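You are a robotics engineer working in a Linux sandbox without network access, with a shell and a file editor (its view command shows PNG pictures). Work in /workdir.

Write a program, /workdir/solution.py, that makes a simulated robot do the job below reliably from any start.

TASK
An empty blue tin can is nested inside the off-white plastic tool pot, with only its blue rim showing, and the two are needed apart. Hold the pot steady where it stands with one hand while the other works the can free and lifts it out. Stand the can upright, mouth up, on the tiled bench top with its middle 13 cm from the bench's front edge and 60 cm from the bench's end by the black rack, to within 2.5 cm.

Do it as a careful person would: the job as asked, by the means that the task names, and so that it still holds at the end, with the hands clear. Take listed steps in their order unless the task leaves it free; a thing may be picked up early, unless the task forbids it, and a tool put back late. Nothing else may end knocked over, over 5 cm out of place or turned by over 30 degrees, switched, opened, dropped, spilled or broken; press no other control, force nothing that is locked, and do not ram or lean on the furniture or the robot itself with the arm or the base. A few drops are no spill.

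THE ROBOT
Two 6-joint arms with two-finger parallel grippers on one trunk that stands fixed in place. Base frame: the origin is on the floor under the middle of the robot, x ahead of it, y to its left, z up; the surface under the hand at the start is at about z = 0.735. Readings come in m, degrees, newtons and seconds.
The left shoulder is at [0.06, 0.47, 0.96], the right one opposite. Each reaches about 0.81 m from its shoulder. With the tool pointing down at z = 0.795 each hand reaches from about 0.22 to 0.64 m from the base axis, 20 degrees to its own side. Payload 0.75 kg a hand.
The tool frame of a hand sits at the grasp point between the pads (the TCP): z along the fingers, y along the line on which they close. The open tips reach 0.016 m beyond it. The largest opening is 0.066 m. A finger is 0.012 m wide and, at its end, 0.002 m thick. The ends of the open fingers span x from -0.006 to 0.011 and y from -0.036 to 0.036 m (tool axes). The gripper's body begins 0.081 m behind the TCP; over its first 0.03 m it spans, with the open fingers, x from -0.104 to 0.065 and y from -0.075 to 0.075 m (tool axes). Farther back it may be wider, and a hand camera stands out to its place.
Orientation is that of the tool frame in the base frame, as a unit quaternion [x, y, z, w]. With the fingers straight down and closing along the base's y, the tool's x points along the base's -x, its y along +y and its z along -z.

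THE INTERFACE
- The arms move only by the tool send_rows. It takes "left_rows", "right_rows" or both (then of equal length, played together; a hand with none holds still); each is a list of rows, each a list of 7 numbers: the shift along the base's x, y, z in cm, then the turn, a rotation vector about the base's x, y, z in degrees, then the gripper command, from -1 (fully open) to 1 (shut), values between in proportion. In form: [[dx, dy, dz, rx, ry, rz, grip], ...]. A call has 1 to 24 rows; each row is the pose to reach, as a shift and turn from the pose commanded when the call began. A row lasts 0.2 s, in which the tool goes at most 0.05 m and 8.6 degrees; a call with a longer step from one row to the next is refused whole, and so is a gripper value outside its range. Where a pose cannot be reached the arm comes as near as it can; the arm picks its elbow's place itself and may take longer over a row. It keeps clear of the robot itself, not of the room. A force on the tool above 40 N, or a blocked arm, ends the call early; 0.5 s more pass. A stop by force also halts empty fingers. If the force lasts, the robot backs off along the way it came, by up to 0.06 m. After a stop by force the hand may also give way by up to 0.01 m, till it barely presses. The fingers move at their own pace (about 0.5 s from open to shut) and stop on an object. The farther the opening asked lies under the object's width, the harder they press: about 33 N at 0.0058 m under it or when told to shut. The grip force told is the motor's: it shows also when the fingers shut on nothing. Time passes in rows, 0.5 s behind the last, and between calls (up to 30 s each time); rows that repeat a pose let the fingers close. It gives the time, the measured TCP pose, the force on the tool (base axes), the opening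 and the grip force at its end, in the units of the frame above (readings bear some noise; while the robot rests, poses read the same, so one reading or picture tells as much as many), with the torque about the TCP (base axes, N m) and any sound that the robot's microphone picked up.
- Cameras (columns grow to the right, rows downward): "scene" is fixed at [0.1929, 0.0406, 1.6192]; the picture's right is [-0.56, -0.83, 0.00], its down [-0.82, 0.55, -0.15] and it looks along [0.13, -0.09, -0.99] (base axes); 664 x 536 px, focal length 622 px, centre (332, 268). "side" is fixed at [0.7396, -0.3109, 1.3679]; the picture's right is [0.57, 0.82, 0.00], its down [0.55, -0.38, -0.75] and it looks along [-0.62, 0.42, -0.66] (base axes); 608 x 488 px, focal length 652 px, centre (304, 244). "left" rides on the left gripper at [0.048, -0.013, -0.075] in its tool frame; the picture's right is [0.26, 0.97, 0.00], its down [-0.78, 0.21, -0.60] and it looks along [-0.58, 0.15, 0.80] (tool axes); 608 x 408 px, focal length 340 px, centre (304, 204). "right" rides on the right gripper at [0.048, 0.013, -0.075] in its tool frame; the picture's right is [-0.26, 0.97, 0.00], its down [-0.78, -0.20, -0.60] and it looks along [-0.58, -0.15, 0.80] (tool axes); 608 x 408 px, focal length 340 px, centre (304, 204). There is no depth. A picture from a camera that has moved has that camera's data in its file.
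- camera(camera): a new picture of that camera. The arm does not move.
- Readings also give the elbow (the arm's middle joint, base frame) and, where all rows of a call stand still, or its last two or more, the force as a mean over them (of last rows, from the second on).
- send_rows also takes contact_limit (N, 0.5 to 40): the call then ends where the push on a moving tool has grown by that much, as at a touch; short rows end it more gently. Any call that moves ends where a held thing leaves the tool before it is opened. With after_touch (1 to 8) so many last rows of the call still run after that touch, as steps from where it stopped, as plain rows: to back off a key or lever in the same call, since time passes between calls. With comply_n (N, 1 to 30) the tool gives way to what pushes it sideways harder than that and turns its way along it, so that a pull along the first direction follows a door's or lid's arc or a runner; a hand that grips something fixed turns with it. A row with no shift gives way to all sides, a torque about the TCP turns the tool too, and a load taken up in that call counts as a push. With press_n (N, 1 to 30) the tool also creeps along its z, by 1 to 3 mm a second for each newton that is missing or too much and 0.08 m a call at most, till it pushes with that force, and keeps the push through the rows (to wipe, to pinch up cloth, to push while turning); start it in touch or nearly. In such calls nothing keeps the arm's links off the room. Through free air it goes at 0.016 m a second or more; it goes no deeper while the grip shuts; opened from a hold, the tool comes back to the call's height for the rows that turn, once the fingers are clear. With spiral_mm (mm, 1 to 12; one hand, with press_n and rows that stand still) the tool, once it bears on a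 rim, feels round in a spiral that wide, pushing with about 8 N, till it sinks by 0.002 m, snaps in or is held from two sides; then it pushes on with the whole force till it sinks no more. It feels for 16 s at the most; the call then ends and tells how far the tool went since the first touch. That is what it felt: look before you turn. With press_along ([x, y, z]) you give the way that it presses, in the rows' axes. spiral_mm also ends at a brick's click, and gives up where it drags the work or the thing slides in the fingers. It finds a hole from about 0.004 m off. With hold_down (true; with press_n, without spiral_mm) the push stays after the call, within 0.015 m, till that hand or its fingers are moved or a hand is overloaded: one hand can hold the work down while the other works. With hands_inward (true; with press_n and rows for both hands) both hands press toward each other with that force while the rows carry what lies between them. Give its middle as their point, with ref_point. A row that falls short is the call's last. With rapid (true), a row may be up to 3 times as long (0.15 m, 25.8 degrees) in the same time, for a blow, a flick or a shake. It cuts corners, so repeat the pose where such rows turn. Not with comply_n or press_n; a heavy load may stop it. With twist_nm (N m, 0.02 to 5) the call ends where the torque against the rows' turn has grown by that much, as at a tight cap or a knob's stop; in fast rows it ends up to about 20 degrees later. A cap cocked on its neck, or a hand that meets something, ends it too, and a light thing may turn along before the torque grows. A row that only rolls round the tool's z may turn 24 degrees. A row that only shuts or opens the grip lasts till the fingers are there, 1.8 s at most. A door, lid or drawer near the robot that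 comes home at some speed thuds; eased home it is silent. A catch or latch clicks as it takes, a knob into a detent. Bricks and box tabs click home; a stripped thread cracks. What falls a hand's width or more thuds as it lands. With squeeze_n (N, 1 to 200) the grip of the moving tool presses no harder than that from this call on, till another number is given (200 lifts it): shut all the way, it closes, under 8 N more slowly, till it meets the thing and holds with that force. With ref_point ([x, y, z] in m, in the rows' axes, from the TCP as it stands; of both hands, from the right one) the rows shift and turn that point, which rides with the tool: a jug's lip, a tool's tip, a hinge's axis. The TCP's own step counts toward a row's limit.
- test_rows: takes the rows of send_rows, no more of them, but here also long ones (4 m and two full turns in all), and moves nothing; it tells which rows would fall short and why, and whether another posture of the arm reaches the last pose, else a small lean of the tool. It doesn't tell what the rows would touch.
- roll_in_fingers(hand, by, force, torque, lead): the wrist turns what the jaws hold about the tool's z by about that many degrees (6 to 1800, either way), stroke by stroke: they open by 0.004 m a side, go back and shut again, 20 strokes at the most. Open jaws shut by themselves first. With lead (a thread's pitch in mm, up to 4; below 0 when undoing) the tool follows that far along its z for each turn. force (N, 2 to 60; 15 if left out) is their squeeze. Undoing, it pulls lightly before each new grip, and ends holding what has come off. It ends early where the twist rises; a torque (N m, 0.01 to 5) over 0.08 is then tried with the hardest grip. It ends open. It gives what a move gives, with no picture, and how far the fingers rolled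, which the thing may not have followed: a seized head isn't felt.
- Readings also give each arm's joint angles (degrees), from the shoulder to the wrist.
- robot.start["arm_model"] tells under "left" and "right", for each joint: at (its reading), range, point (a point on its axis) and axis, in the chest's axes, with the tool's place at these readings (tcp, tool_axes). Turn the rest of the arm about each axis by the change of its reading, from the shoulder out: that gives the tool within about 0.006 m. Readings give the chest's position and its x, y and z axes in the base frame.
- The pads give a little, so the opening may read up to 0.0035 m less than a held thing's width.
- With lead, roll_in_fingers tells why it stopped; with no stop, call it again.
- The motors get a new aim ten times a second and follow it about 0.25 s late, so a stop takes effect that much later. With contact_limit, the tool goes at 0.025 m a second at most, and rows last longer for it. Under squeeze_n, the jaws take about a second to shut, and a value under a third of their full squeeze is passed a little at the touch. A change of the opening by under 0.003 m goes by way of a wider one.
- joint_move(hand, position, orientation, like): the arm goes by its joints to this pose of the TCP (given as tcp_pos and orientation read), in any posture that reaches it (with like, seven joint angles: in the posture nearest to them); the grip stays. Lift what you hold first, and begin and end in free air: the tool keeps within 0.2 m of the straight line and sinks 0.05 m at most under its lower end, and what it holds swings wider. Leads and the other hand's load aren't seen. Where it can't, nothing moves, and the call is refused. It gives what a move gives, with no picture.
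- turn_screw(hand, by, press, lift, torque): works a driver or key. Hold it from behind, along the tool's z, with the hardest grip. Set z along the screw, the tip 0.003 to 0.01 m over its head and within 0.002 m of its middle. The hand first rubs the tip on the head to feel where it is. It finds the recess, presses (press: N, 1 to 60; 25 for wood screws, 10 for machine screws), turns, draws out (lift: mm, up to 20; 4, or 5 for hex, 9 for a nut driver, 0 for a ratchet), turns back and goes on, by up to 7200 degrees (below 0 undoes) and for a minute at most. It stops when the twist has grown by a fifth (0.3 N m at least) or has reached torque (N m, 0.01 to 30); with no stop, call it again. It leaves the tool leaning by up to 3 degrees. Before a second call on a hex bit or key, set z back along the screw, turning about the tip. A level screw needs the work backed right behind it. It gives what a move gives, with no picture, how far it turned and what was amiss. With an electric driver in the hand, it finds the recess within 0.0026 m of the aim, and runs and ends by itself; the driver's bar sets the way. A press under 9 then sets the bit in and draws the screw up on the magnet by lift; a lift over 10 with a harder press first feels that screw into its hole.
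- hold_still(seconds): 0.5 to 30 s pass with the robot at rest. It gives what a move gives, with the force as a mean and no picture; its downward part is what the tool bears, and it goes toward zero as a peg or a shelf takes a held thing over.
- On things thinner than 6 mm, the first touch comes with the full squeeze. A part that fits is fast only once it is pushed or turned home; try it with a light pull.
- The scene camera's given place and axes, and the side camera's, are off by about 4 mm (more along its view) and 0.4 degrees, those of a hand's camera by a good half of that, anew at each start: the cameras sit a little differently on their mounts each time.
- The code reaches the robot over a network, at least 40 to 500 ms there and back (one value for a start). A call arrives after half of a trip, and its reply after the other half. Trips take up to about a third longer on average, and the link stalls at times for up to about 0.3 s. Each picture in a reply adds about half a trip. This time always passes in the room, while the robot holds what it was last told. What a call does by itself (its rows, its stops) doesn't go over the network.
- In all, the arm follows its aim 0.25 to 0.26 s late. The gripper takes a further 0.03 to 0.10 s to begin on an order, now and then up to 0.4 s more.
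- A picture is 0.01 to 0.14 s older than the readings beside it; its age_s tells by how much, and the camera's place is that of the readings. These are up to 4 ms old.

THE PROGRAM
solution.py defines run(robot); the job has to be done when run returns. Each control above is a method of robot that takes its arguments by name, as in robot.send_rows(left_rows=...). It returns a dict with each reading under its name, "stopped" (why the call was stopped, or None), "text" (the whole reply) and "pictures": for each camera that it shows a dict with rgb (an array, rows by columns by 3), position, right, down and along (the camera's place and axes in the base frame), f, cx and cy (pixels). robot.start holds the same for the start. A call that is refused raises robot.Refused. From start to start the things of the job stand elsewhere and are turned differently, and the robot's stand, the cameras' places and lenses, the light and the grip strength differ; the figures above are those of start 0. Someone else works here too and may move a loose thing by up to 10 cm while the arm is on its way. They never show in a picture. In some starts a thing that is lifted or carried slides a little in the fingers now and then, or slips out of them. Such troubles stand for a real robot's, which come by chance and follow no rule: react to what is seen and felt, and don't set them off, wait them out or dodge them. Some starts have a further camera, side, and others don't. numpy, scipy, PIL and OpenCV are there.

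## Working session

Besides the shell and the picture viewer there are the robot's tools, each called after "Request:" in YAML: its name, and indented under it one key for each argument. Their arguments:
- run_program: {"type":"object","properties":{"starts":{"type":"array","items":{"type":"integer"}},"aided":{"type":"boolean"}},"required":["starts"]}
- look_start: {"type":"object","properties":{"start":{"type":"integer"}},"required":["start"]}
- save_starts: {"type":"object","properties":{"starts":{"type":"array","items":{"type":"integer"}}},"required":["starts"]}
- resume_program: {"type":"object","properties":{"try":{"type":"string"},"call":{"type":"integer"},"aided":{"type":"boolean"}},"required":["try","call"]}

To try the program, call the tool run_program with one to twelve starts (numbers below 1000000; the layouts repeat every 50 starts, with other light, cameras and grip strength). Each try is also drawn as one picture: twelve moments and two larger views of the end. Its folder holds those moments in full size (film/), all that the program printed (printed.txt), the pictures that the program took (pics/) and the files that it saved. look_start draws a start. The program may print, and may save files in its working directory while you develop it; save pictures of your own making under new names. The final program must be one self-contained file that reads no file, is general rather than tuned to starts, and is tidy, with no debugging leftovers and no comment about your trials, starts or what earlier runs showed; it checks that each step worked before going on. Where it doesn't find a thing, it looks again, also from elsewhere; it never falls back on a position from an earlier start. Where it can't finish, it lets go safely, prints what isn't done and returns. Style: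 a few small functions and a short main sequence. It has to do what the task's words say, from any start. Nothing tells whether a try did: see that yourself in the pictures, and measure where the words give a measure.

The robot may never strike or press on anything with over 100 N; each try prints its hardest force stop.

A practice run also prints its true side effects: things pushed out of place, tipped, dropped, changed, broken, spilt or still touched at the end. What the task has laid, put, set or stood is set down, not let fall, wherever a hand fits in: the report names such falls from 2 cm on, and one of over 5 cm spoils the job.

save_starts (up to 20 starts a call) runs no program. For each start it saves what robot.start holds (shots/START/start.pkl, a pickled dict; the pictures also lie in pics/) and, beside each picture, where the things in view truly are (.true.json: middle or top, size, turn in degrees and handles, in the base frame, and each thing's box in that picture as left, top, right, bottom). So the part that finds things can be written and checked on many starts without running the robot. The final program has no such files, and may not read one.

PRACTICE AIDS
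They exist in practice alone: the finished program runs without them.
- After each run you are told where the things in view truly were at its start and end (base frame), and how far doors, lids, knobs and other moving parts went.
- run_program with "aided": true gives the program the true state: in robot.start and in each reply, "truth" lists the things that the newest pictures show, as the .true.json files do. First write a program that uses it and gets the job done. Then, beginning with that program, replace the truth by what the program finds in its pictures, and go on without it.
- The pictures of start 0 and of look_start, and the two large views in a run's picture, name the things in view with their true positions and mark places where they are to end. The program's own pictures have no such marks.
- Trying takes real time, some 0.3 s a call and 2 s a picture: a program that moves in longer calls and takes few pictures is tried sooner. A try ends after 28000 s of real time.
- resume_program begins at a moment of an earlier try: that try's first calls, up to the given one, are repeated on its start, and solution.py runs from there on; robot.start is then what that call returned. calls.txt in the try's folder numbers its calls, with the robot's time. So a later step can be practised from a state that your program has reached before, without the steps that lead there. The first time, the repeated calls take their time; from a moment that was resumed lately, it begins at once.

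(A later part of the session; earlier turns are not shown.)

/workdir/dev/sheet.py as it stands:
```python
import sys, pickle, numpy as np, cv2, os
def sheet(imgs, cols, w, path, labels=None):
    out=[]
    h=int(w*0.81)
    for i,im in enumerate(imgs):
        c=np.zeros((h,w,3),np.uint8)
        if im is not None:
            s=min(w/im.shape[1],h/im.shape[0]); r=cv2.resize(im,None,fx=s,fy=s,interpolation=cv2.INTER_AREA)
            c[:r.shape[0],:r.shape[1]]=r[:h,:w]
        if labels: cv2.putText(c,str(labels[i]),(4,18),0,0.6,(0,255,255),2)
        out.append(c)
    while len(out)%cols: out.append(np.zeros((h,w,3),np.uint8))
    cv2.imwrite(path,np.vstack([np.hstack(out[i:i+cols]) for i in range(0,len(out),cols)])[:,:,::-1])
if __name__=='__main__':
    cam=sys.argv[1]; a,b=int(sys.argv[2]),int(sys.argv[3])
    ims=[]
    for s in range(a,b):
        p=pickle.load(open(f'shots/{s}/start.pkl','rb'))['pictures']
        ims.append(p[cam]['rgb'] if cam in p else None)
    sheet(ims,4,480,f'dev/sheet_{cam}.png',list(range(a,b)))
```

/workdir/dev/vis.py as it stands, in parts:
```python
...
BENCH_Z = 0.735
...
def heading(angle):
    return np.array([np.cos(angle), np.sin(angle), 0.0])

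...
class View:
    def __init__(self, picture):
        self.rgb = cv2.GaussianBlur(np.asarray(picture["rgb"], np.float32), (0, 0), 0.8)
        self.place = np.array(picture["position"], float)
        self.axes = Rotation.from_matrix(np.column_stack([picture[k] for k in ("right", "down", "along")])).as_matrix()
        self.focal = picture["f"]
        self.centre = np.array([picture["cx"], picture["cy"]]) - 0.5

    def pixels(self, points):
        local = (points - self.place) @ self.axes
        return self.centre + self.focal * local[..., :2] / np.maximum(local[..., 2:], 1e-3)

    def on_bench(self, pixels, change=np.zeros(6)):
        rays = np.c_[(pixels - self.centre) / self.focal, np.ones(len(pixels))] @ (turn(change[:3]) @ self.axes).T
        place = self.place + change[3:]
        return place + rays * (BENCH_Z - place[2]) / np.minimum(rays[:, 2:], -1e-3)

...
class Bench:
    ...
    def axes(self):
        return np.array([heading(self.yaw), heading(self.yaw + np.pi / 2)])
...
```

View /workdir/dev/a.png

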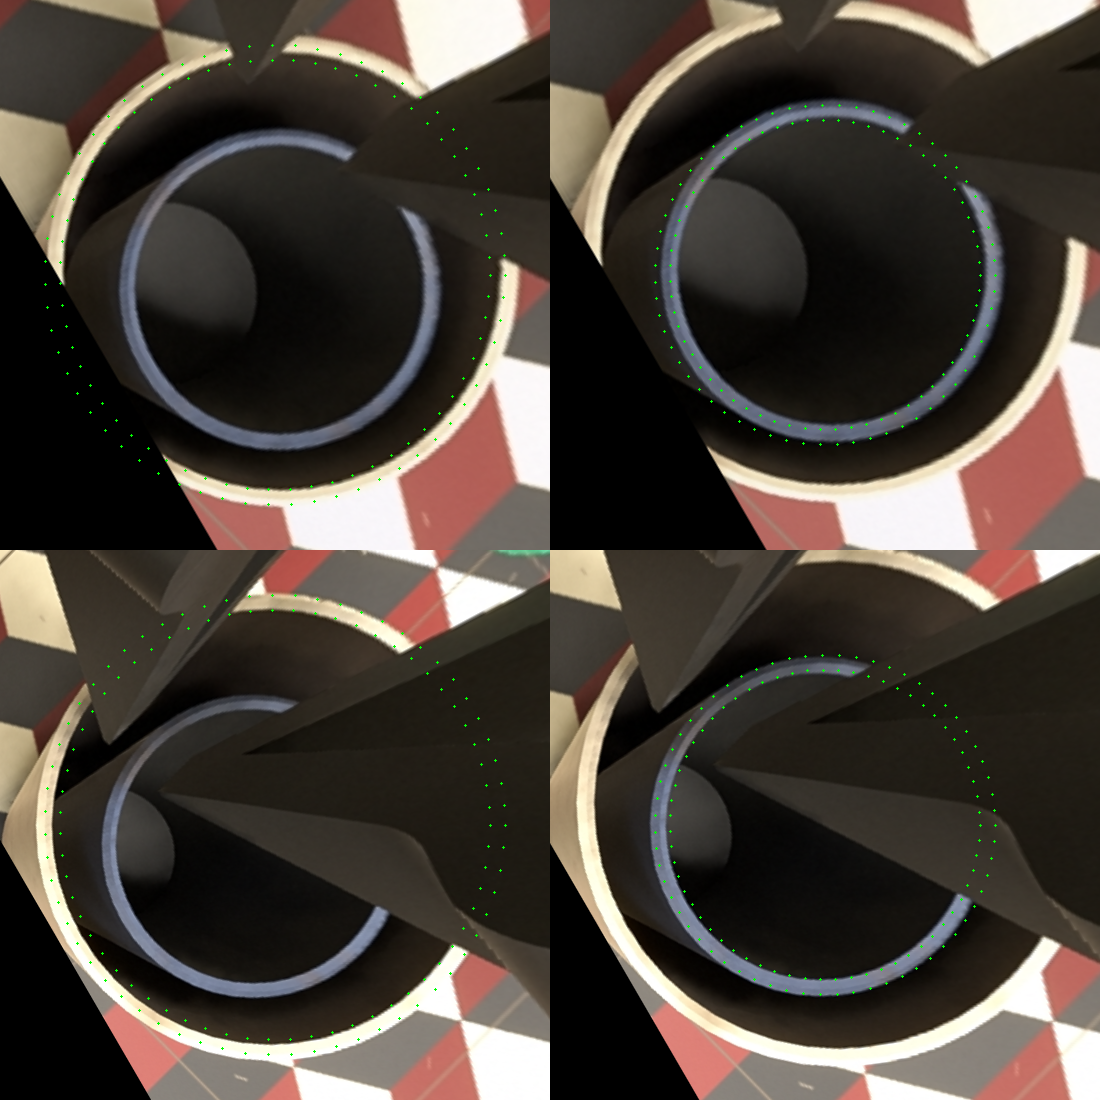

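```bash
cd /workdir; cat > dev/t3.py <<'E'
import sys,pickle; sys.path.insert(0,'dev')
exec(open('dev/vis.py').read())
rows=[]
for h in ('right','left'):
  for sg in (-1,1):
    row=[]
    for s in range(10):
        S=pickle.load(open(f'shots/{s}/start.pkl','rb')); p=S['pictures'][h]; v=View(p)
        P=np.array(S[h+'_tcp_pos']); A=Rotation.from_quat(S[h+'_orientation']).as_matrix()
        if sg==1: print(h,s,((v.place-P)@A*1000).round(1),(A.T@v.axes[:,2]).round(3),v.focal,p['rgb'].shape)
        pts=v.pixels(P+np.array([[0.008,sg*0.034,0.016],[-0.004,sg*0.034,0.016]])@A.T)
        c=pts[0].round().astype(int); im=p['rgb'][c[1]-40:c[1]+40,c[0]-40:c[0]+40]
        im=cv2.resize((255*(im/255)**0.7).astype('u1'),None,fx=2,fy=2)
        for q in pts: cv2.circle(im,tuple(((q-c+40.5)*2).astype(int)),2,(0,255,0),-1)
        row.append(im)
    rows.append(np.hstack(row))
cv2.imwrite('dev/a.png',np.vstack(rows)[:,:,::-1])
E
python3 dev/t3.py
```

```text
right 0 [ 47.5  12.3 -75.1] [-0.575 -0.152  0.804] 339.9 (408, 608, 3)
right 1 [ 47.6  12.2 -75. ] [-0.577 -0.153  0.802] 339.9 (408, 608, 3)
right 2 [ 48.   12.3 -74.9] [-0.576 -0.154  0.803] 339.9 (408, 608, 3)
right 3 [ 48.2  13.1 -74.7] [-0.578 -0.153  0.802] 339.9 (408, 608, 3)
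right 4 [ 48.   13.  -74.8] [-0.577 -0.153  0.802] 339.9 (408, 608, 3)
right 5 [ 47.1  12.6 -74.8] [-0.577 -0.154  0.802] 339.9 (408, 608, 3)
right 6 [ 48.2  12.5 -75. ] [-0.576 -0.152  0.803] 339.9 (408, 608, 3)
right 7 [ 47.5  12.  -75.2] [-0.576 -0.153  0.803] 339.9 (408, 608, 3)
right 8 [ 47.3  12.9 -74.9] [-0.576 -0.153  0.803] 339.9 (408, 608, 3)
right 9 [ 47.3  12.6 -74.9] [-0.576 -0.153  0.803] 339.9 (408, 608, 3)
left 0 [ 48.4 -12.5 -73.9] [-0.575  0.153  0.804] 339.9 (408, 608, 3)
left 1 [ 48.3 -12.4 -74. ] [-0.577  0.152  0.802] 339.9 (408, 608, 3)
left 2 [ 47.4 -11.9 -74.1] [-0.577  0.152  0.802] 339.9 (408, 608, 3)
left 3 [ 47.  -12.3 -74. ] [-0.576  0.154  0.803] 339.9 (408, 608, 3)
left 4 [ 46.9 -12.  -74.3] [-0.577  0.155  0.802] 339.9 (408, 608, 3)
left 5 [ 48.1 -13.3 -73.7] [-0.577  0.151  0.802] 339.9 (408, 608, 3)
left 6 [ 46.4 -11.6 -72.3] [-0.578  0.152  0.802] 339.9 (408, 608, 3)
left 7 [ 48.4 -12.5 -74.2] [-0.576  0.154  0.803] 339.9 (408, 608, 3)
left 8 [ 47.5 -13.5 -74.3] [-0.576  0.153  0.803] 339.9 (408, 608, 3)
left 9 [ 48.6 -13.1 -74. ] [-0.576  0.152  0.803] 339.9 (408, 608, 3)
```

View /workdir/dev/a.png

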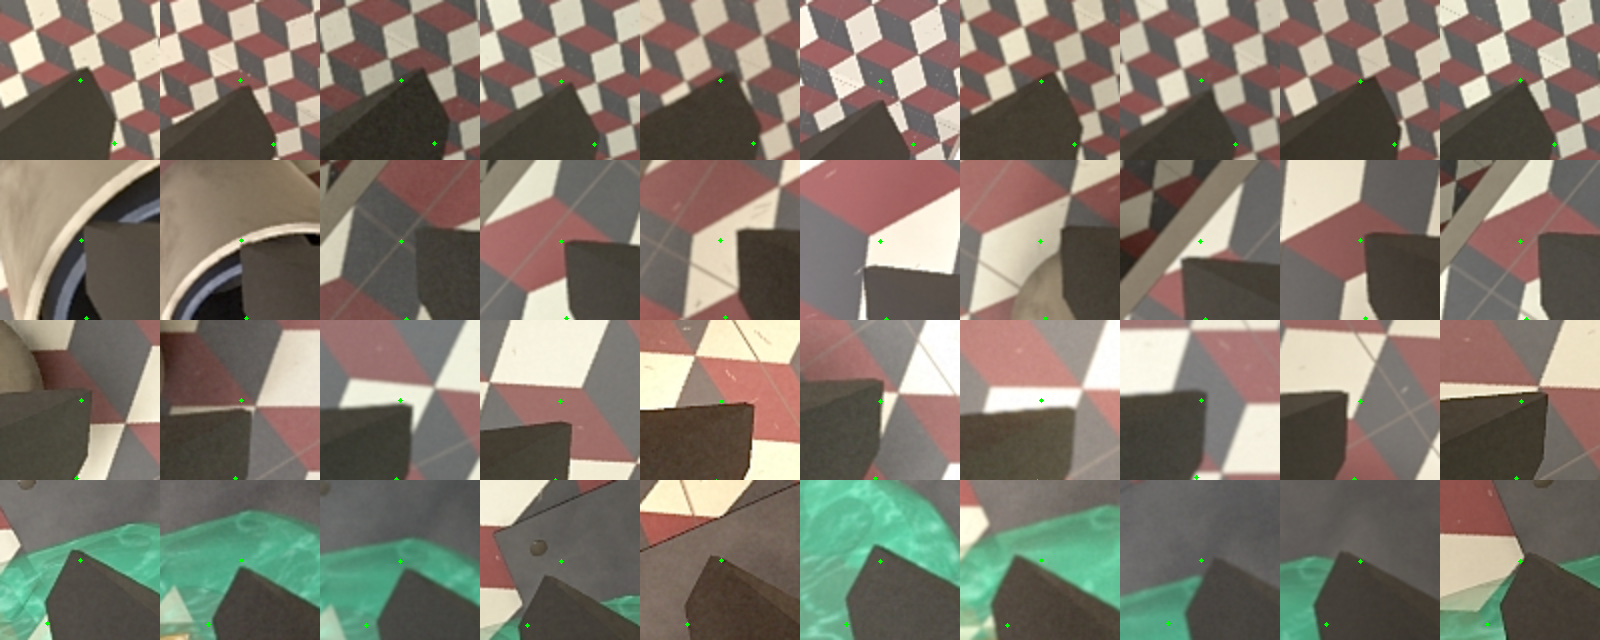

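```bash
cd /workdir; python3 - <<'E'
s=open('dev/vis.py').read()
s=s.replace('''    def on_bench(self''','''    def contrast(self, bright, dark):
        """How clearly the first points are lighter than the second, from -1 to 1; 0 out of view."""
        shades = [ndimage.map_coordinates(self.shade, np.moveaxis(self.pixels(p)[..., ::-1], -1, 0), order=1, cval=np.nan)
                  for p in (bright, dark)]
        return np.nan_to_num(np.tanh((shades[0] - shades[1]) / 0.5))

    def on_bench(self''')
s=s.replace('''        self.place = np.array(picture''','''        self.shade = np.log(self.rgb.mean(-1) + 20)
        self.place = np.array(picture''')
s+='''
POT_EDGES = ((0.0435, 1),)
CAN_EDGES = ((0.031, 1), (0.034, -1))
POT_TOP, CAN_TOP = BENCH_Z + 0.125, BENCH_Z + 0.114

def grid(middle, reach, step):
    sides = [np.arange(-round(r / step), round(r / step) + 1) * step for r in reach]
    return middle + np.stack(np.meshgrid(*sides), -1).reshape(-1, len(reach))

def climb(score, start, step):
    simplex = start + np.vstack([np.zeros(len(start)), step * np.eye(len(start))])
    found = optimize.minimize(lambda x: -score(x), start, method="Nelder-Mead", options=dict(initial_simplex=simplex, xatol=1e-4, fatol=1e-3))
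    return found.x, -found.fun

def rim_score(view, middles, edges, band, count):
    spokes = np.array([heading(a) for a in np.arange(count) * 2 * np.pi / count])
    middles = middles[..., None, :]
    return np.mean([view.contrast(middles + (r + side * band) * spokes, middles + (r - side * band) * spokes).mean(-1) for r, side in edges], 0)

def find_rim(view, edges, near, reach, rise=0.0):
    tried = grid(near, (reach, reach, rise), 0.0025)
    middle = tried[np.argmax(rim_score(view, tried, edges, 0.0016, 36))]
    if rise:
        return climb(lambda m: rim_score(view, m, edges, 0.001, 180), middle, 0.001)
    flat, score = climb(lambda m: rim_score(view, np.r_[m, near[2]], edges, 0.0014, 180), middle[:2], 0.001)
    return np.r_[flat, near[2]], score
'''
open('dev/vis.py','w').write(s)
E
cat > dev/t4.py <<'E'
import sys,pickle; sys.path.insert(0,'dev')
exec(open('dev/vis.py').read())
np.set_printoptions(precision=4,suppress=True,linewidth=200)
def outline(par,gap=0.066):
    B,D=[],[]
    for sg in (-1,1):
        apex=np.array([0.008,sg*(gap/2+0.001),0.016]); out=np.array([0,sg,0])
        t=np.linspace(0.05,1,16)[:,None]
        B.append(apex+t*[-0.011,0,0]); 
        B.append(apex+0.025*t*[par[0],sg*par[1],-1])
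    return B
data=[]
for s in range(50):
    S=pickle.load(open(f'shots/{s}/start.pkl','rb'))
    for h in ('right','left'):
        data.append((s,h,View(S['pictures'][h]),np.array(S[h+'_tcp_pos']),Rotation.from_quat(S[h+'_orientation']).as_matrix()))
def score(v,P,A,off,par):
    b,d=[],[]
    for sg in (-1,1):
        apex=np.array([0.008,sg*0.034,0.016]); t=np.linspace(0.1,1,16)[:,None]
        e1=apex+t*[-0.011,0,0]; n1=np.array([0,-sg,0.5])*0.0004
        e2=apex+0.025*t*[par[0],sg*par[1],-1]; n2=np.array([1,0,0.3])*0.0004
        b+=[e1+n1,e2+n2]; d+=[e1-n1,e2-n2]
    b=np.vstack(b)@A.T; d=np.vstack(d)@A.T; o=(P+off@A.T)[...,None,:]
    return v.contrast(o+b,o+d).mean(-1)
G=grid(np.zeros(3),(0.007,)*3,0.001)
def fit(v,P,A,par):
    o=G[np.argmax(score(v,P,A,G,par))]
    return climb(lambda o:score(v,P,A,o,par),o,0.0005)
for p0 in (0.1,0.15,0.2,0.25):
    print(p0,[round(np.mean([fit(v,P,A,(p0,p1))[1] for s,h,v,P,A in data[:16]]),3) for p1 in (0.2,0.25,0.3,0.35,0.4,0.45)],flush=True)
E
python3 dev/t4.py
```

```text
0.1 [np.float64(0.484), np.float64(0.484), np.float64(0.489), np.float64(0.504), np.float64(0.518), np.float64(0.542)]
0.15 [np.float64(0.507), np.float64(0.526), np.float64(0.552), np.float64(0.585), np.float64(0.621), np.float64(0.673)]
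0.2 [np.float64(0.592), np.float64(0.633), np.float64(0.664), np.float64(0.693), np.float64(0.721), np.float64(0.714)]
0.25 [np.float64(0.7), np.float64(0.695), np.float64(0.699), np.float64(0.699), np.float64(0.69), np.float64(0.651)]
```

```bash
cd /workdir; python3 - <<'E'
s=open('dev/t4.py').read()
s=s[:s.index('for p0 in')]+'''
ims=[];offs=[]
par=(0.21,0.39)
for s,h,v,P,A in data:
    o,sc=fit(v,P,A,par); offs.append(np.r_[o*1000,sc])
    if s<5:
        for sg in (-1,1):
            apex=np.array([0.008,sg*0.034,0.016]); t=np.linspace(0.0,1,8)[:,None]
            pts=v.pixels(P+(o+np.vstack([apex+t*[-0.011,0,0],apex+0.025*t*[par[0],sg*par[1],-1]]))@A.T)
            c=pts[0].round().astype(int); im=v.rgb[c[1]-30:c[1]+70,c[0]-50+30*(sg if h else 0):c[0]+50+30*sg]
            im=cv2.resize((255*(im/255)**0.7).astype('u1'),None,fx=3,fy=3)
            for q in pts: cv2.circle(im,tuple(((q-c+[50.5-30*sg,30.5])*3).astype(int)),1,(0,255,0),-1)
            ims.append(im)
cv2.imwrite('dev/a.png',np.hstack([np.vstack(ims[i:i+4]) for i in range(0,20,4)])[:,:,::-1])
offs=np.array(offs)
for k in (0,1): print(offs[k::2].mean(0),offs[k::2].std(0),offs[k::2].min(0),offs[k::2].max(0))
'''
open('dev/t5.py','w').write(s)
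E
python3 dev/t5.py
```

```text
[-0.0519  0.092   2.0566  0.733 ] [2.1364 1.8659 2.5068 0.0954] [-6.2488 -4.3797 -5.7582  0.4536] [4.2328 3.8029 8.1106 0.8614]
[0.0332 0.0262 2.9741 0.7664] [2.2516 2.0051 2.3393 0.0985] [-6.0438 -5.7878 -3.3816  0.4571] [4.5115 4.1697 8.2976 0.9165]
```

View /workdir/dev/a.png

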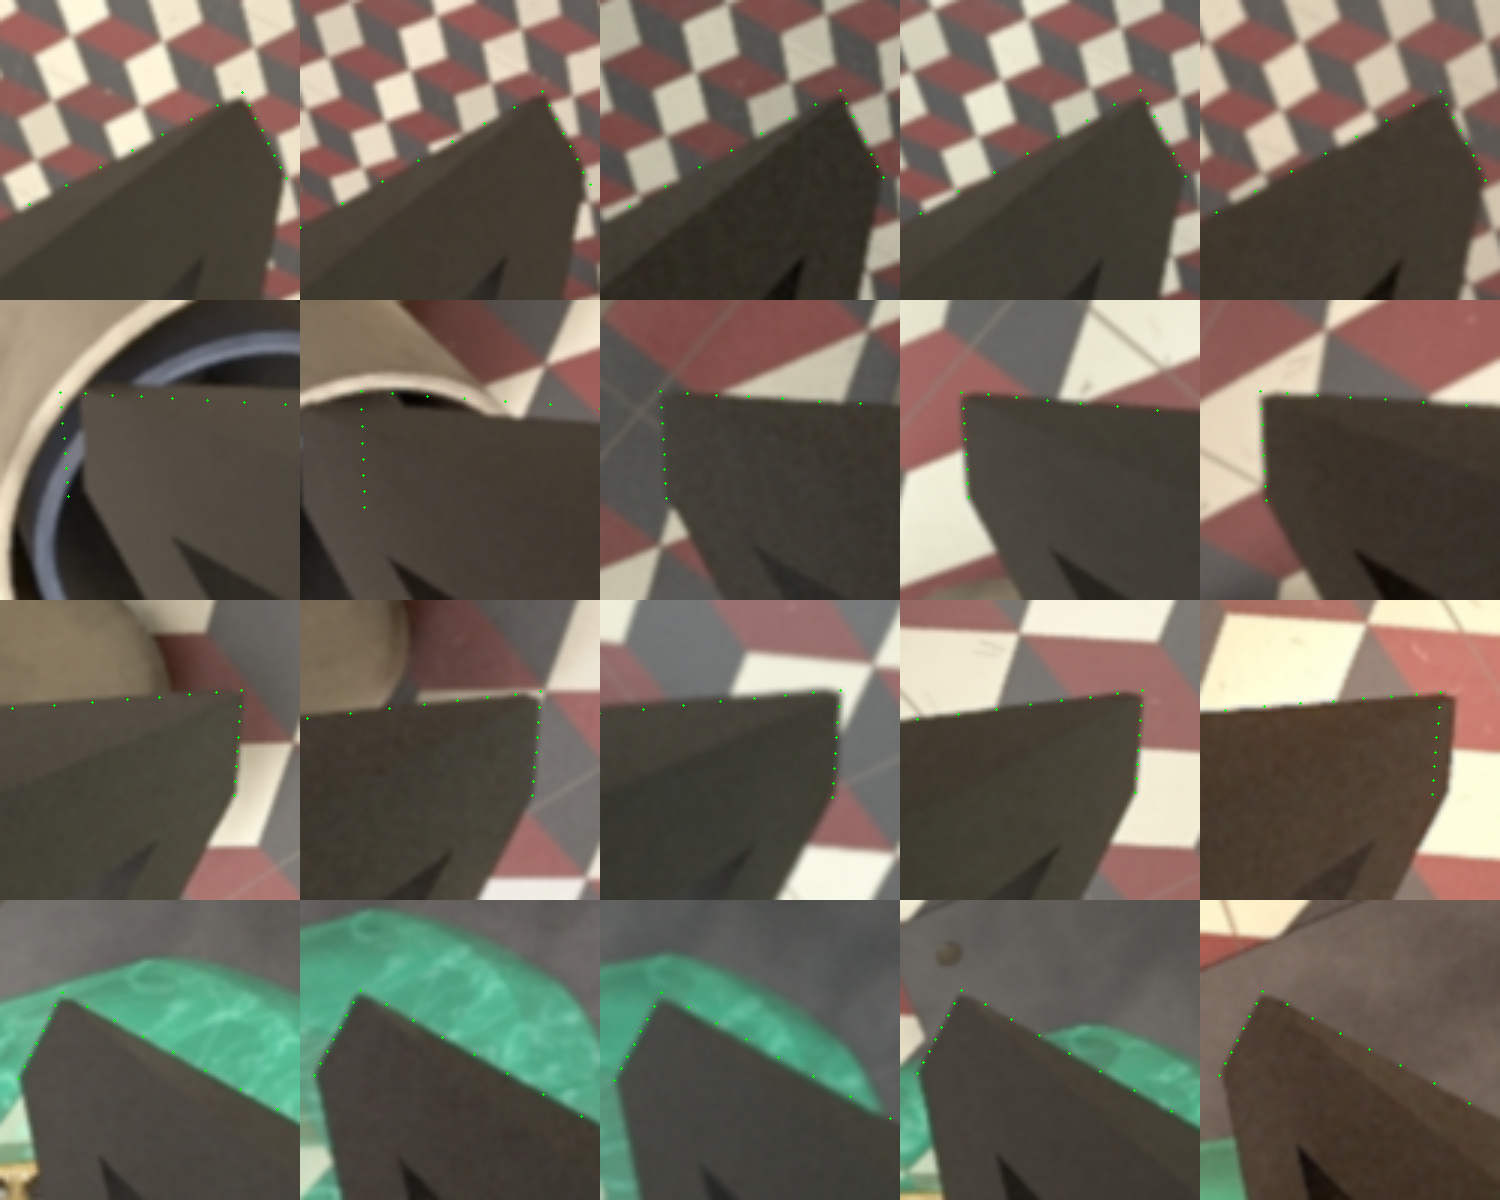

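```bash
cd /workdir && ls && ls dev runs && cat dev/vis.py
```

```text
dev
pics
runs
shots
solution.py
start0
dev:
a.png
arm.py
base.py
e1.py
e2.py
e3.py
e4.py
joints.py
mosaic.npy
mosaic.py
ortho.png
ortho.py
sheet.py
sheet_scene.png
sheet_side.png
show.py
t1.py
t2.py
t3.py
t4.py
t5.py
vis.py

runs:
002_start1
005_start46
006_start0
007_start1
008_start0
009_start0
import itertools
import cv2
import numpy as np
from scipy import ndimage, optimize
from scipy.spatial.transform import Rotation

UP = np.array([0.0, 0.0, 1.0])
BENCH_Z = 0.735
TILE_CELLS = np.array([[1 / 0.04, 0.0], [1 / 0.08, 1 / 0.048]])
TILE_STEPS = np.array([[0.08, 0.0], [0.04, 0.072]])

def heading(angle):
    return np.array([np.cos(angle), np.sin(angle), 0.0])

def turn(vector):
    return Rotation.from_rotvec(vector).as_matrix()

class View:
    def __init__(self, picture):
        self.rgb = cv2.GaussianBlur(np.asarray(picture["rgb"], np.float32), (0, 0), 0.8)
        self.shade = np.log(self.rgb.mean(-1) + 20)
        self.place = np.array(picture["position"], float)
        self.axes = Rotation.from_matrix(np.column_stack([picture[k] for k in ("right", "down", "along")])).as_matrix()
        self.focal = picture["f"]
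        self.centre = np.array([picture["cx"], picture["cy"]]) - 0.5

    def pixels(self, points):
        local = (points - self.place) @ self.axes
        return self.centre + self.focal * local[..., :2] / np.maximum(local[..., 2:], 1e-3)

    def contrast(self, bright, dark):
        """How clearly the first points are lighter than the second, from -1 to 1; 0 out of view."""
        shades = [ndimage.map_coordinates(self.shade, np.moveaxis(self.pixels(p)[..., ::-1], -1, 0), order=1, cval=np.nan)
                  for p in (bright, dark)]
        return np.nan_to_num(np.tanh((shades[0] - shades[1]) / 0.5))

    def on_bench(self, pixels, change=np.zeros(6)):
        rays = np.c_[(pixels - self.centre) / self.focal, np.ones(len(pixels))] @ (turn(change[:3]) @ self.axes).T
        place = self.place + change[3:]
        return place + rays * (BENCH_Z - place[2]) / np.minimum(rays[:, 2:], -1e-3)

    def red(self):
        r, g, b = np.moveaxis(self.rgb, -1, 0)
        return ((r - 2 * g + b) / (r + g + b + 30) > 0.13) & (r > 1.25 * b)

class Bench:
    def __init__(self, yaw, shift):
        self.yaw, self.shift = yaw, np.array(shift,float)
        self.front = -np.inf
        self.end = None
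    def axes(self):
        return np.array([heading(self.yaw), heading(self.yaw + np.pi / 2)])
    def flat(self, points):
        return (points - [0.45, 0, 0]) @ self.axes().T
    def cells(self, points):
        return (self.flat(points) - self.shift) @ TILE_CELLS.T

def wave(cells):
    s, b = (cells.T - 0.5) * (2 * np.pi / 3)
    return np.mean(np.cos(s + b) + np.cos(2 * s - b) + np.cos(2 * b - s))

def on_red(cells):
    return np.floor(cells).sum(-1) % 3 == 0

def edge_gap(cells):
    corners = np.floor(cells)[:, None] + np.array(list(itertools.product((-1, 0, 1), repeat=2)))
    gaps = np.abs(cells[:, None] - corners - 0.5).max(-1) - 0.5
    return np.where(corners.sum(-1) % 3 == 0, gaps, 9).min(1)

def thin(pixels, count):
    return pixels[np.random.default_rng(0).permutation(len(pixels))[:count]]

def red_pixels(view):
    red = ndimage.binary_opening(view.red(), iterations=1)
    rim = red & ~ndimage.binary_erosion(red, border_value=1)
    return np.argwhere(red)[:, ::-1].astype(float), np.argwhere(rim)[:, ::-1].astype(float)

def last_match(coordinate, matches):
    order = np.argsort(-coordinate)
    return coordinate[order][np.argmax(np.cumsum(matches[order] - 0.65))]

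def find_bench(view):
    faces, rims = red_pixels(view)
    faces, rims = view.on_bench(faces), view.on_bench(thin(rims, 6000))
    few = thin(faces, 1500)
    shifts = [np.array(k) @ TILE_STEPS / 5 for k in itertools.product(range(5), repeat=2)]
    misfit = lambda g: -wave(Bench(g[0], g[1:]).cells(few))
    fits = []
    for sector in np.radians(np.arange(-180, 0, 2)).reshape(6, -1):
        g = min(((yaw, *s) for yaw in sector for s in shifts), key=misfit)
        simplex = g + np.vstack([np.zeros(3), np.diag([0.01, 0.005, 0.005])])
        fits.append(optimize.minimize(misfit, g, method="Nelder-Mead", options=dict(initial_simplex=simplex)).x)
    g = max(fits, key=lambda g: on_red(Bench(g[0], g[1:]).cells(faces)).mean())
    for _ in range(2):
        bench = Bench(g[0], g[1:])
        bench.front = last_match(bench.flat(faces)[:, 1], on_red(bench.cells(faces)))
        inside = rims[bench.flat(rims)[:, 1] > bench.front + 0.005]
        g = optimize.least_squares(lambda g: edge_gap(Bench(g[0], g[1:]).cells(inside)), g, loss="cauchy", f_scale=0.05, x_scale=0.01).x
    bench.quality = on_red(bench.cells(faces[bench.flat(faces)[:, 1] > bench.front])).mean()
    return bench

def register(view, bench, spread=np.radians(8), steps=9):
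    faces, rims = red_pixels(view)
    def usable(pixels, change):
        points = view.on_bench(pixels, change)
        return pixels[(bench.flat(points)[:, 1] > bench.front + 0.01) & (np.linalg.norm(points - view.place, axis=1) < 1.0)]
    few = thin(usable(faces, np.zeros(6)), 800)
    if len(few) < 800:
        return None
    guesses = [np.r_[r, 0, 0, 0] for r in itertools.product(np.linspace(-spread, spread, steps), repeat=3)]
    scale = np.repeat([0.06, 0.012], 3)
    misfit = lambda c: -wave(bench.cells(view.on_bench(few, c))) + 0.01 * np.sum((c / scale) ** 2)
    change = optimize.minimize(lambda c: misfit(c * scale), min(guesses, key=misfit) / scale, method="BFGS").x * scale
    for soft in (0.1, 0.03):
        edges = thin(usable(rims, change), 2500)
        change = optimize.least_squares(lambda c: np.r_[edge_gap(bench.cells(view.on_bench(edges, c))), 0.02 * c / scale], change, loss="cauchy", f_scale=soft, x_scale=scale, max_nfev=25).x
    faces = usable(faces, change)
    view.quality = on_red(bench.cells(view.on_bench(faces, change))).mean(), len(faces)
    view.place, view.axes = view.place + change[3:], turn(change[:3]) @ view.axes
    return change

POT_EDGES = ((0.0435, 1),)
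CAN_EDGES = ((0.031, 1), (0.034, -1))
POT_TOP, CAN_TOP = BENCH_Z + 0.125, BENCH_Z + 0.114

def grid(middle, reach, step):
    sides = [np.arange(-round(r / step), round(r / step) + 1) * step for r in reach]
    return middle + np.stack(np.meshgrid(*sides), -1).reshape(-1, len(reach))

def climb(score, start, step):
    simplex = start + np.vstack([np.zeros(len(start)), step * np.eye(len(start))])
    found = optimize.minimize(lambda x: -score(x), start, method="Nelder-Mead", options=dict(initial_simplex=simplex, xatol=1e-4, fatol=1e-3))
    return found.x, -found.fun

def rim_score(view, middles, edges, band, count):
    spokes = np.array([heading(a) for a in np.arange(count) * 2 * np.pi / count])
    middles = middles[..., None, :]
    return np.mean([view.contrast(middles + (r + side * band) * spokes, middles + (r - side * band) * spokes).mean(-1) for r, side in edges], 0)

def find_rim(view, edges, near, reach, rise=0.0):
    tried = grid(near, (reach, reach, rise), 0.0025)
    middle = tried[np.argmax(rim_score(view, tried, edges, 0.0016, 36))]
    if rise:
        return climb(lambda m: rim_score(view, m, edges, 0.001, 180), middle, 0.001)
    flat, score = climb(lambda m: rim_score(view, np.r_[m, near[2]], edges, 0.0014, 180), middle[:2], 0.001)
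    return np.r_[flat, near[2]], score
```

```bash
cd /workdir && cat dev/arm.py && cat dev/e4.py && cat dev/show.py && cat dev/t5.py
```

```text
def rotvec(matrix):
    return Rotation.from_matrix(matrix).as_rotvec()

def tool_axes(azimuth, tilt, flip):
    z = np.sin(tilt) * heading(azimuth) - np.cos(tilt) * UP
    y = heading(azimuth + np.pi / 2) * (-1 if flip else 1)
    return np.column_stack([np.cross(y, z), y, z])

PLAY = np.radians([0.33, 1.5, 0, 0.6, 0.2, 0.3, 0.15])
SAG = np.radians([0, -1.2, 0, 0.3, 0, 0, 0])
LOG=[]
class Link:
    def __init__(self, robot):
        self.robot, self.state = robot, dict(robot.start); self.n=0
    def call(self, name, **arguments):
        reply = getattr(self.robot, name)(**arguments); self.n+=1
        self.state.update(reply)
        LOG.append((name,arguments,reply))
        return reply
    def thing(s,name):
        return next(t for t in s.state['truth'] if t['name']==name)
    def things(s):
        return ' '.join('%s %s yaw %s tilt %s;'%(t['name'][-3:],t['centre'],t.get('yaw'),t.get('tilt')) for t in s.state['truth'] if t['name'] in('white tool pot','blue tool can'))
def dump():
    import pickle
    pickle.dump(LOG,open('log.pkl','wb'))

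class Arm:
    def __init__(self, link, name):
        self.link, self.name = link, name
        model = link.state["arm_model"][name]
        chest = np.array(link.state["chest position"])
        self.rest, self.limits = np.radians(model["at"]), np.radians(model["range"]).T
        self.pivots, self.hinges = np.array(model["point"]) + chest, np.array(model["axis"])
        self.rest_pose = np.array(model["tcp"]) + chest, Rotation.from_matrix(np.transpose(model["tool_axes"])).as_matrix()
        self.aim, self.grip = self.joints(), -1.0
        self.middle = SAG.copy()
        self.play = PLAY.copy()
        self.shift, self.twist = np.zeros(3), np.eye(3)

    def reading(self, key):
        return np.array(self.link.state[f"{self.name}_{key}"])

    def joints(self):
        return np.radians(self.reading("joint angles"))

    def read_pose(self):
        return self.reading("tcp_pos"), Rotation.from_quat(self.reading("orientation")).as_matrix()

    def pose(self):
        place, axes = self.read_pose()
        return place + self.shift, self.twist @ axes

    def forward(self, joints):
        spin, slide, pivots, hinges = np.eye(3), np.zeros(3), [], []
        for pivot, hinge, step in zip(self.pivots, self.hinges, turn(self.hinges * (joints - self.rest)[:, None])):
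            pivots.append(spin @ pivot + slide)
            hinges.append(spin @ hinge)
            slide, spin = slide + spin @ (pivot - step @ pivot), spin @ step
        place = spin @ self.rest_pose[0] + slide
        jacobian = np.hstack([np.cross(hinges, place - np.array(pivots)), 0.2 * np.array(hinges)]).T
        return place, spin @ self.rest_pose[1], jacobian

    def solve(self, place, axes, joints):
        for _ in range(40):
            at, facing, jacobian = self.forward(joints)
            error = np.r_[place - at, 0.2 * rotvec(axes @ facing.T)]
            if np.linalg.norm(error) < 1e-4:
                break
            step = jacobian.T @ np.linalg.solve(jacobian @ jacobian.T + 5e-5 * np.eye(6), error)
            joints = np.clip(joints + step / max(1, np.abs(step).max() / 0.4), *self.limits)
        return joints, np.linalg.norm(error)

    def jump(self, joints):
        place, axes, _ = self.forward(joints + SAG)
        like = np.degrees(joints + SAG).tolist()
        self.link.call("joint_move", hand=self.name, position=place.tolist(), orientation=Rotation.from_matrix(axes).as_quat().tolist(), like=like)
        self.aim = self.solve(place, axes, self.joints())[0]
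        self.middle = SAG.copy()

    def send(self, aims, **options):
        for first in range(0, len(aims), 24):
            start, facing, _ = self.forward(self.aim)
            poses = [self.forward(aim)[:2] for aim in aims[first:first + 24]]
            rows = [[*(100 * (p - start)), *np.degrees(rotvec(a @ facing.T)), self.grip] for p, a in poses]
            reply = self.link.call("send_rows", **{self.name + "_rows": np.array(rows).tolist()}, **options)
            self.aim = aims[first:first + 24][-1]
            if reply["stopped"]:
                print('STOP',reply['text'][:400])
                self.aim = self.joints() + self.middle
                return False
        return True

    def set_gap(self, gap, **options):
        self.grip = float(np.clip(1 - gap / 0.033, -1, 1))
        return self.send([self.aim] * 3, **options)

    def move(self, place, axes, step=0.02):
        start, facing = self.read_pose()
        shift, swing = place - self.shift - start, rotvec(self.twist.T @ axes @ facing.T)
        count = int(max(np.linalg.norm(shift) / step, np.linalg.norm(swing) / 0.09)) + 1
        before = joints = held = self.joints()
        start, facing, _ = self.forward(joints)
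        lead, aims, way = self.aim - joints, [self.aim], np.zeros(7)
        for share in np.arange(1, count + 1) / count:
            joints = self.solve(start + share * shift, turn(share * swing) @ facing, joints)[0]
            moving = np.abs(joints - held) > np.radians(0.07)
            turned = moving & (np.sign(joints - held) != way)
            way = np.where(moving, np.sign(joints - held), way)
            lead = np.where(moving, self.middle + way * self.play, lead)
            if turned.any():
                aims += [(aims[-1] + held + lead) / 2, held + lead] if np.abs(held + lead - aims[-1]).max() > 0.02 else []
            held = np.where(moving, joints, held)
            aims.append(held + lead)
        done = self.send(aims[1:] + aims[-1:])
        if done:
            moved = self.joints() - before
            learn = way != 0
            self.middle = np.where(learn, self.aim - self.joints() - way * self.play, self.middle)
            if DEBUG: print('      way',way[K],'dq',np.degrees(moved)[K].round(1),'miss',np.degrees(self.joints()-joints)[K].round(2),'mid',np.degrees(self.middle)[K].round(2))
        return done

    def settle(self, place, axes, within=0.0015, tries=4, step=0.02):
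        for _ in range(tries):
            if not self.move(place, axes, step):
                return False
            e=place-self.pose()[0]
            if DEBUG: print('    err',(e*1000).round(1),np.degrees(rotvec(axes@self.pose()[1].T)).round(1))
            if np.linalg.norm(place - self.pose()[0]) < within:
                break
        return True

    def look(self, bench):
        view = View(self.link.call("camera", camera=self.name)["pictures"][self.name])
        told = view.place
        change = register(view, bench)
        if change is not None:
            place = self.read_pose()[0]
            self.twist = turn(change[:3])
            self.shift = view.place + self.twist @ (place - told) - place
            if DEBUG: print('  reg',np.degrees(change[:3]).round(1),(self.shift*1000).round(1),view.quality)
        return view
    def say(s,tag):
        l=s.link.state; n=s.name
        print(s.link.n,tag,'t',l['clock'],s.pose()[0],'q',l[n+'_joint angles'],'F',l[n+'_wrist_force'],'gap',l[n+'_finger_gap'],l[n+'_gripper_force'],'|',s.link.things())
K=[0,1,3,4,5,6]
DEBUG=True
np.set_printoptions(precision=4,suppress=True,linewidth=200)
def true_bench(b):
    t=b.thing('tiled bench top'); a=np.radians(t['yaw']); B=Bench(a,(0,0))
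    u,n=B.axes(); o=np.array(t['top'])-0.85*u-0.115*n
    B.shift=B.flat(o+0.12*u+0.145*n); B.front=B.flat(o)[1]-0.015
    return B,o
def postures(arm,p,A):
    out=[]
    az=np.arctan2(*(p-arm.pivots[1])[1::-1])*arm.hinges[0][2]
    for q5,q6,q7 in itertools.product((-120,0,120),(-40,40),(-120,0,120)):
        q,e=arm.solve(p,A,np.r_[az,np.radians([30,0,80,q5,q6,q7])])
        if e<1e-3 and not any(np.abs(q-o).max()<0.05 for o in out): out.append(q)
    return out
def run(robot):
    b=Link(robot); L,R=Arm(b,'left'),Arm(b,'right')
    try:
        B,o=true_bench(b); u,n=B.axes()
        p,A=R.pose(); R.move(p+[0,-0.2,0.05],A,0.04)
        pot=np.array(b.thing('white tool pot')['centre']); pot[2]=0.825
        az=np.arctan2(*(pot-L.pivots[1])[1::-1])+np.radians(20); th=np.radians(30)
        A=tool_axes(az,np.pi/2-th,True); f=heading(az)
        g=pot-f*0.031-A@[0.011,0,0.016]
        hov=g-f*0.03+UP*0.10
        c=postures(L,hov,A); print(np.degrees(c).round(0))
        q=min(c,key=lambda q:np.abs(q[4:]).max())
        L.jump(q); L.say('jump'); L.look(B)
        L.settle(hov,A); L.look(B)
        L.settle(g-f*0.02+UP*0.04,A); L.look(B)
        L.settle(g-f*0.015,A); L.look(B); L.say('near')
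        L.settle(g-f*0.005,A,step=0.005); L.look(B); L.say('near')
        L.settle(g+f*0.003,A,step=0.003); L.look(B); L.say('touch')
        b.call('camera',camera='scene');b.call('camera',camera='side')
        L.set_gap(0,squeeze_n=8); L.say('shut'); L.set_gap(0); L.say('shut'); b.call('hold_still',seconds=5); L.say('shut'); L.look(B)
        L.settle(g-f*0.02,A,step=0.004); L.say('drag'); L.look(B)
        b.call('camera',camera='scene');b.call('camera',camera='side')
    finally: dump()
import sys,pickle,glob; sys.path.insert(0,'dev')
from sheet import sheet
import os
d=sys.argv[1] if len(sys.argv)>1 and sys.argv[1]!='-' else sorted(glob.glob('runs/*'),key=os.path.getmtime)[-1]
import cv2
fs=sorted(glob.glob(d+'/pics/*.png'))
fs=[f for f in fs if not os.path.basename(f).startswith('000')]
if len(sys.argv)>2: fs=eval('fs['+sys.argv[2]+']')
cols=int(sys.argv[3]) if len(sys.argv)>3 else 4
sheet([cv2.imread(f)[:,:,::-1] for f in fs],cols,min(608,1600//cols),'dev/a.png',[os.path.basename(f)[:-4] for f in fs]); print(d)
import sys,pickle; sys.path.insert(0,'dev')
exec(open('dev/vis.py').read())
np.set_printoptions(precision=4,suppress=True,linewidth=200)
def outline(par,gap=0.066):
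    B,D=[],[]
    for sg in (-1,1):
        apex=np.array([0.008,sg*(gap/2+0.001),0.016]); out=np.array([0,sg,0])
        t=np.linspace(0.05,1,16)[:,None]
        B.append(apex+t*[-0.011,0,0]); 
        B.append(apex+0.025*t*[par[0],sg*par[1],-1])
    return B
data=[]
for s in range(50):
    S=pickle.load(open(f'shots/{s}/start.pkl','rb'))
    for h in ('right','left'):
        data.append((s,h,View(S['pictures'][h]),np.array(S[h+'_tcp_pos']),Rotation.from_quat(S[h+'_orientation']).as_matrix()))
def score(v,P,A,off,par):
    b,d=[],[]
    for sg in (-1,1):
        apex=np.array([0.008,sg*0.034,0.016]); t=np.linspace(0.1,1,16)[:,None]
        e1=apex+t*[-0.011,0,0]; n1=np.array([0,-sg,0.5])*0.0004
        e2=apex+0.025*t*[par[0],sg*par[1],-1]; n2=np.array([1,0,0.3])*0.0004
        b+=[e1+n1,e2+n2]; d+=[e1-n1,e2-n2]
    b=np.vstack(b)@A.T; d=np.vstack(d)@A.T; o=(P+off@A.T)[...,None,:]
    return v.contrast(o+b,o+d).mean(-1)
G=grid(np.zeros(3),(0.007,)*3,0.001)
def fit(v,P,A,par):
    o=G[np.argmax(score(v,P,A,G,par))]
    return climb(lambda o:score(v,P,A,o,par),o,0.0005)

ims=[];offs=[]
par=(0.21,0.39)
for s,h,v,P,A in data:
    o,sc=fit(v,P,A,par); offs.append(np.r_[o*1000,sc])
    if s<5:
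        for sg in (-1,1):
            apex=np.array([0.008,sg*0.034,0.016]); t=np.linspace(0.0,1,8)[:,None]
            pts=v.pixels(P+(o+np.vstack([apex+t*[-0.011,0,0],apex+0.025*t*[par[0],sg*par[1],-1]]))@A.T)
            c=pts[0].round().astype(int); im=v.rgb[c[1]-30:c[1]+70,c[0]-50+30*(sg if h else 0):c[0]+50+30*sg]
            im=cv2.resize((255*(im/255)**0.7).astype('u1'),None,fx=3,fy=3)
            for q in pts: cv2.circle(im,tuple(((q-c+[50.5-30*sg,30.5])*3).astype(int)),1,(0,255,0),-1)
            ims.append(im)
cv2.imwrite('dev/a.png',np.hstack([np.vstack(ims[i:i+4]) for i in range(0,20,4)])[:,:,::-1])
offs=np.array(offs)
for k in (0,1): print(offs[k::2].mean(0),offs[k::2].std(0),offs[k::2].min(0),offs[k::2].max(0))
```

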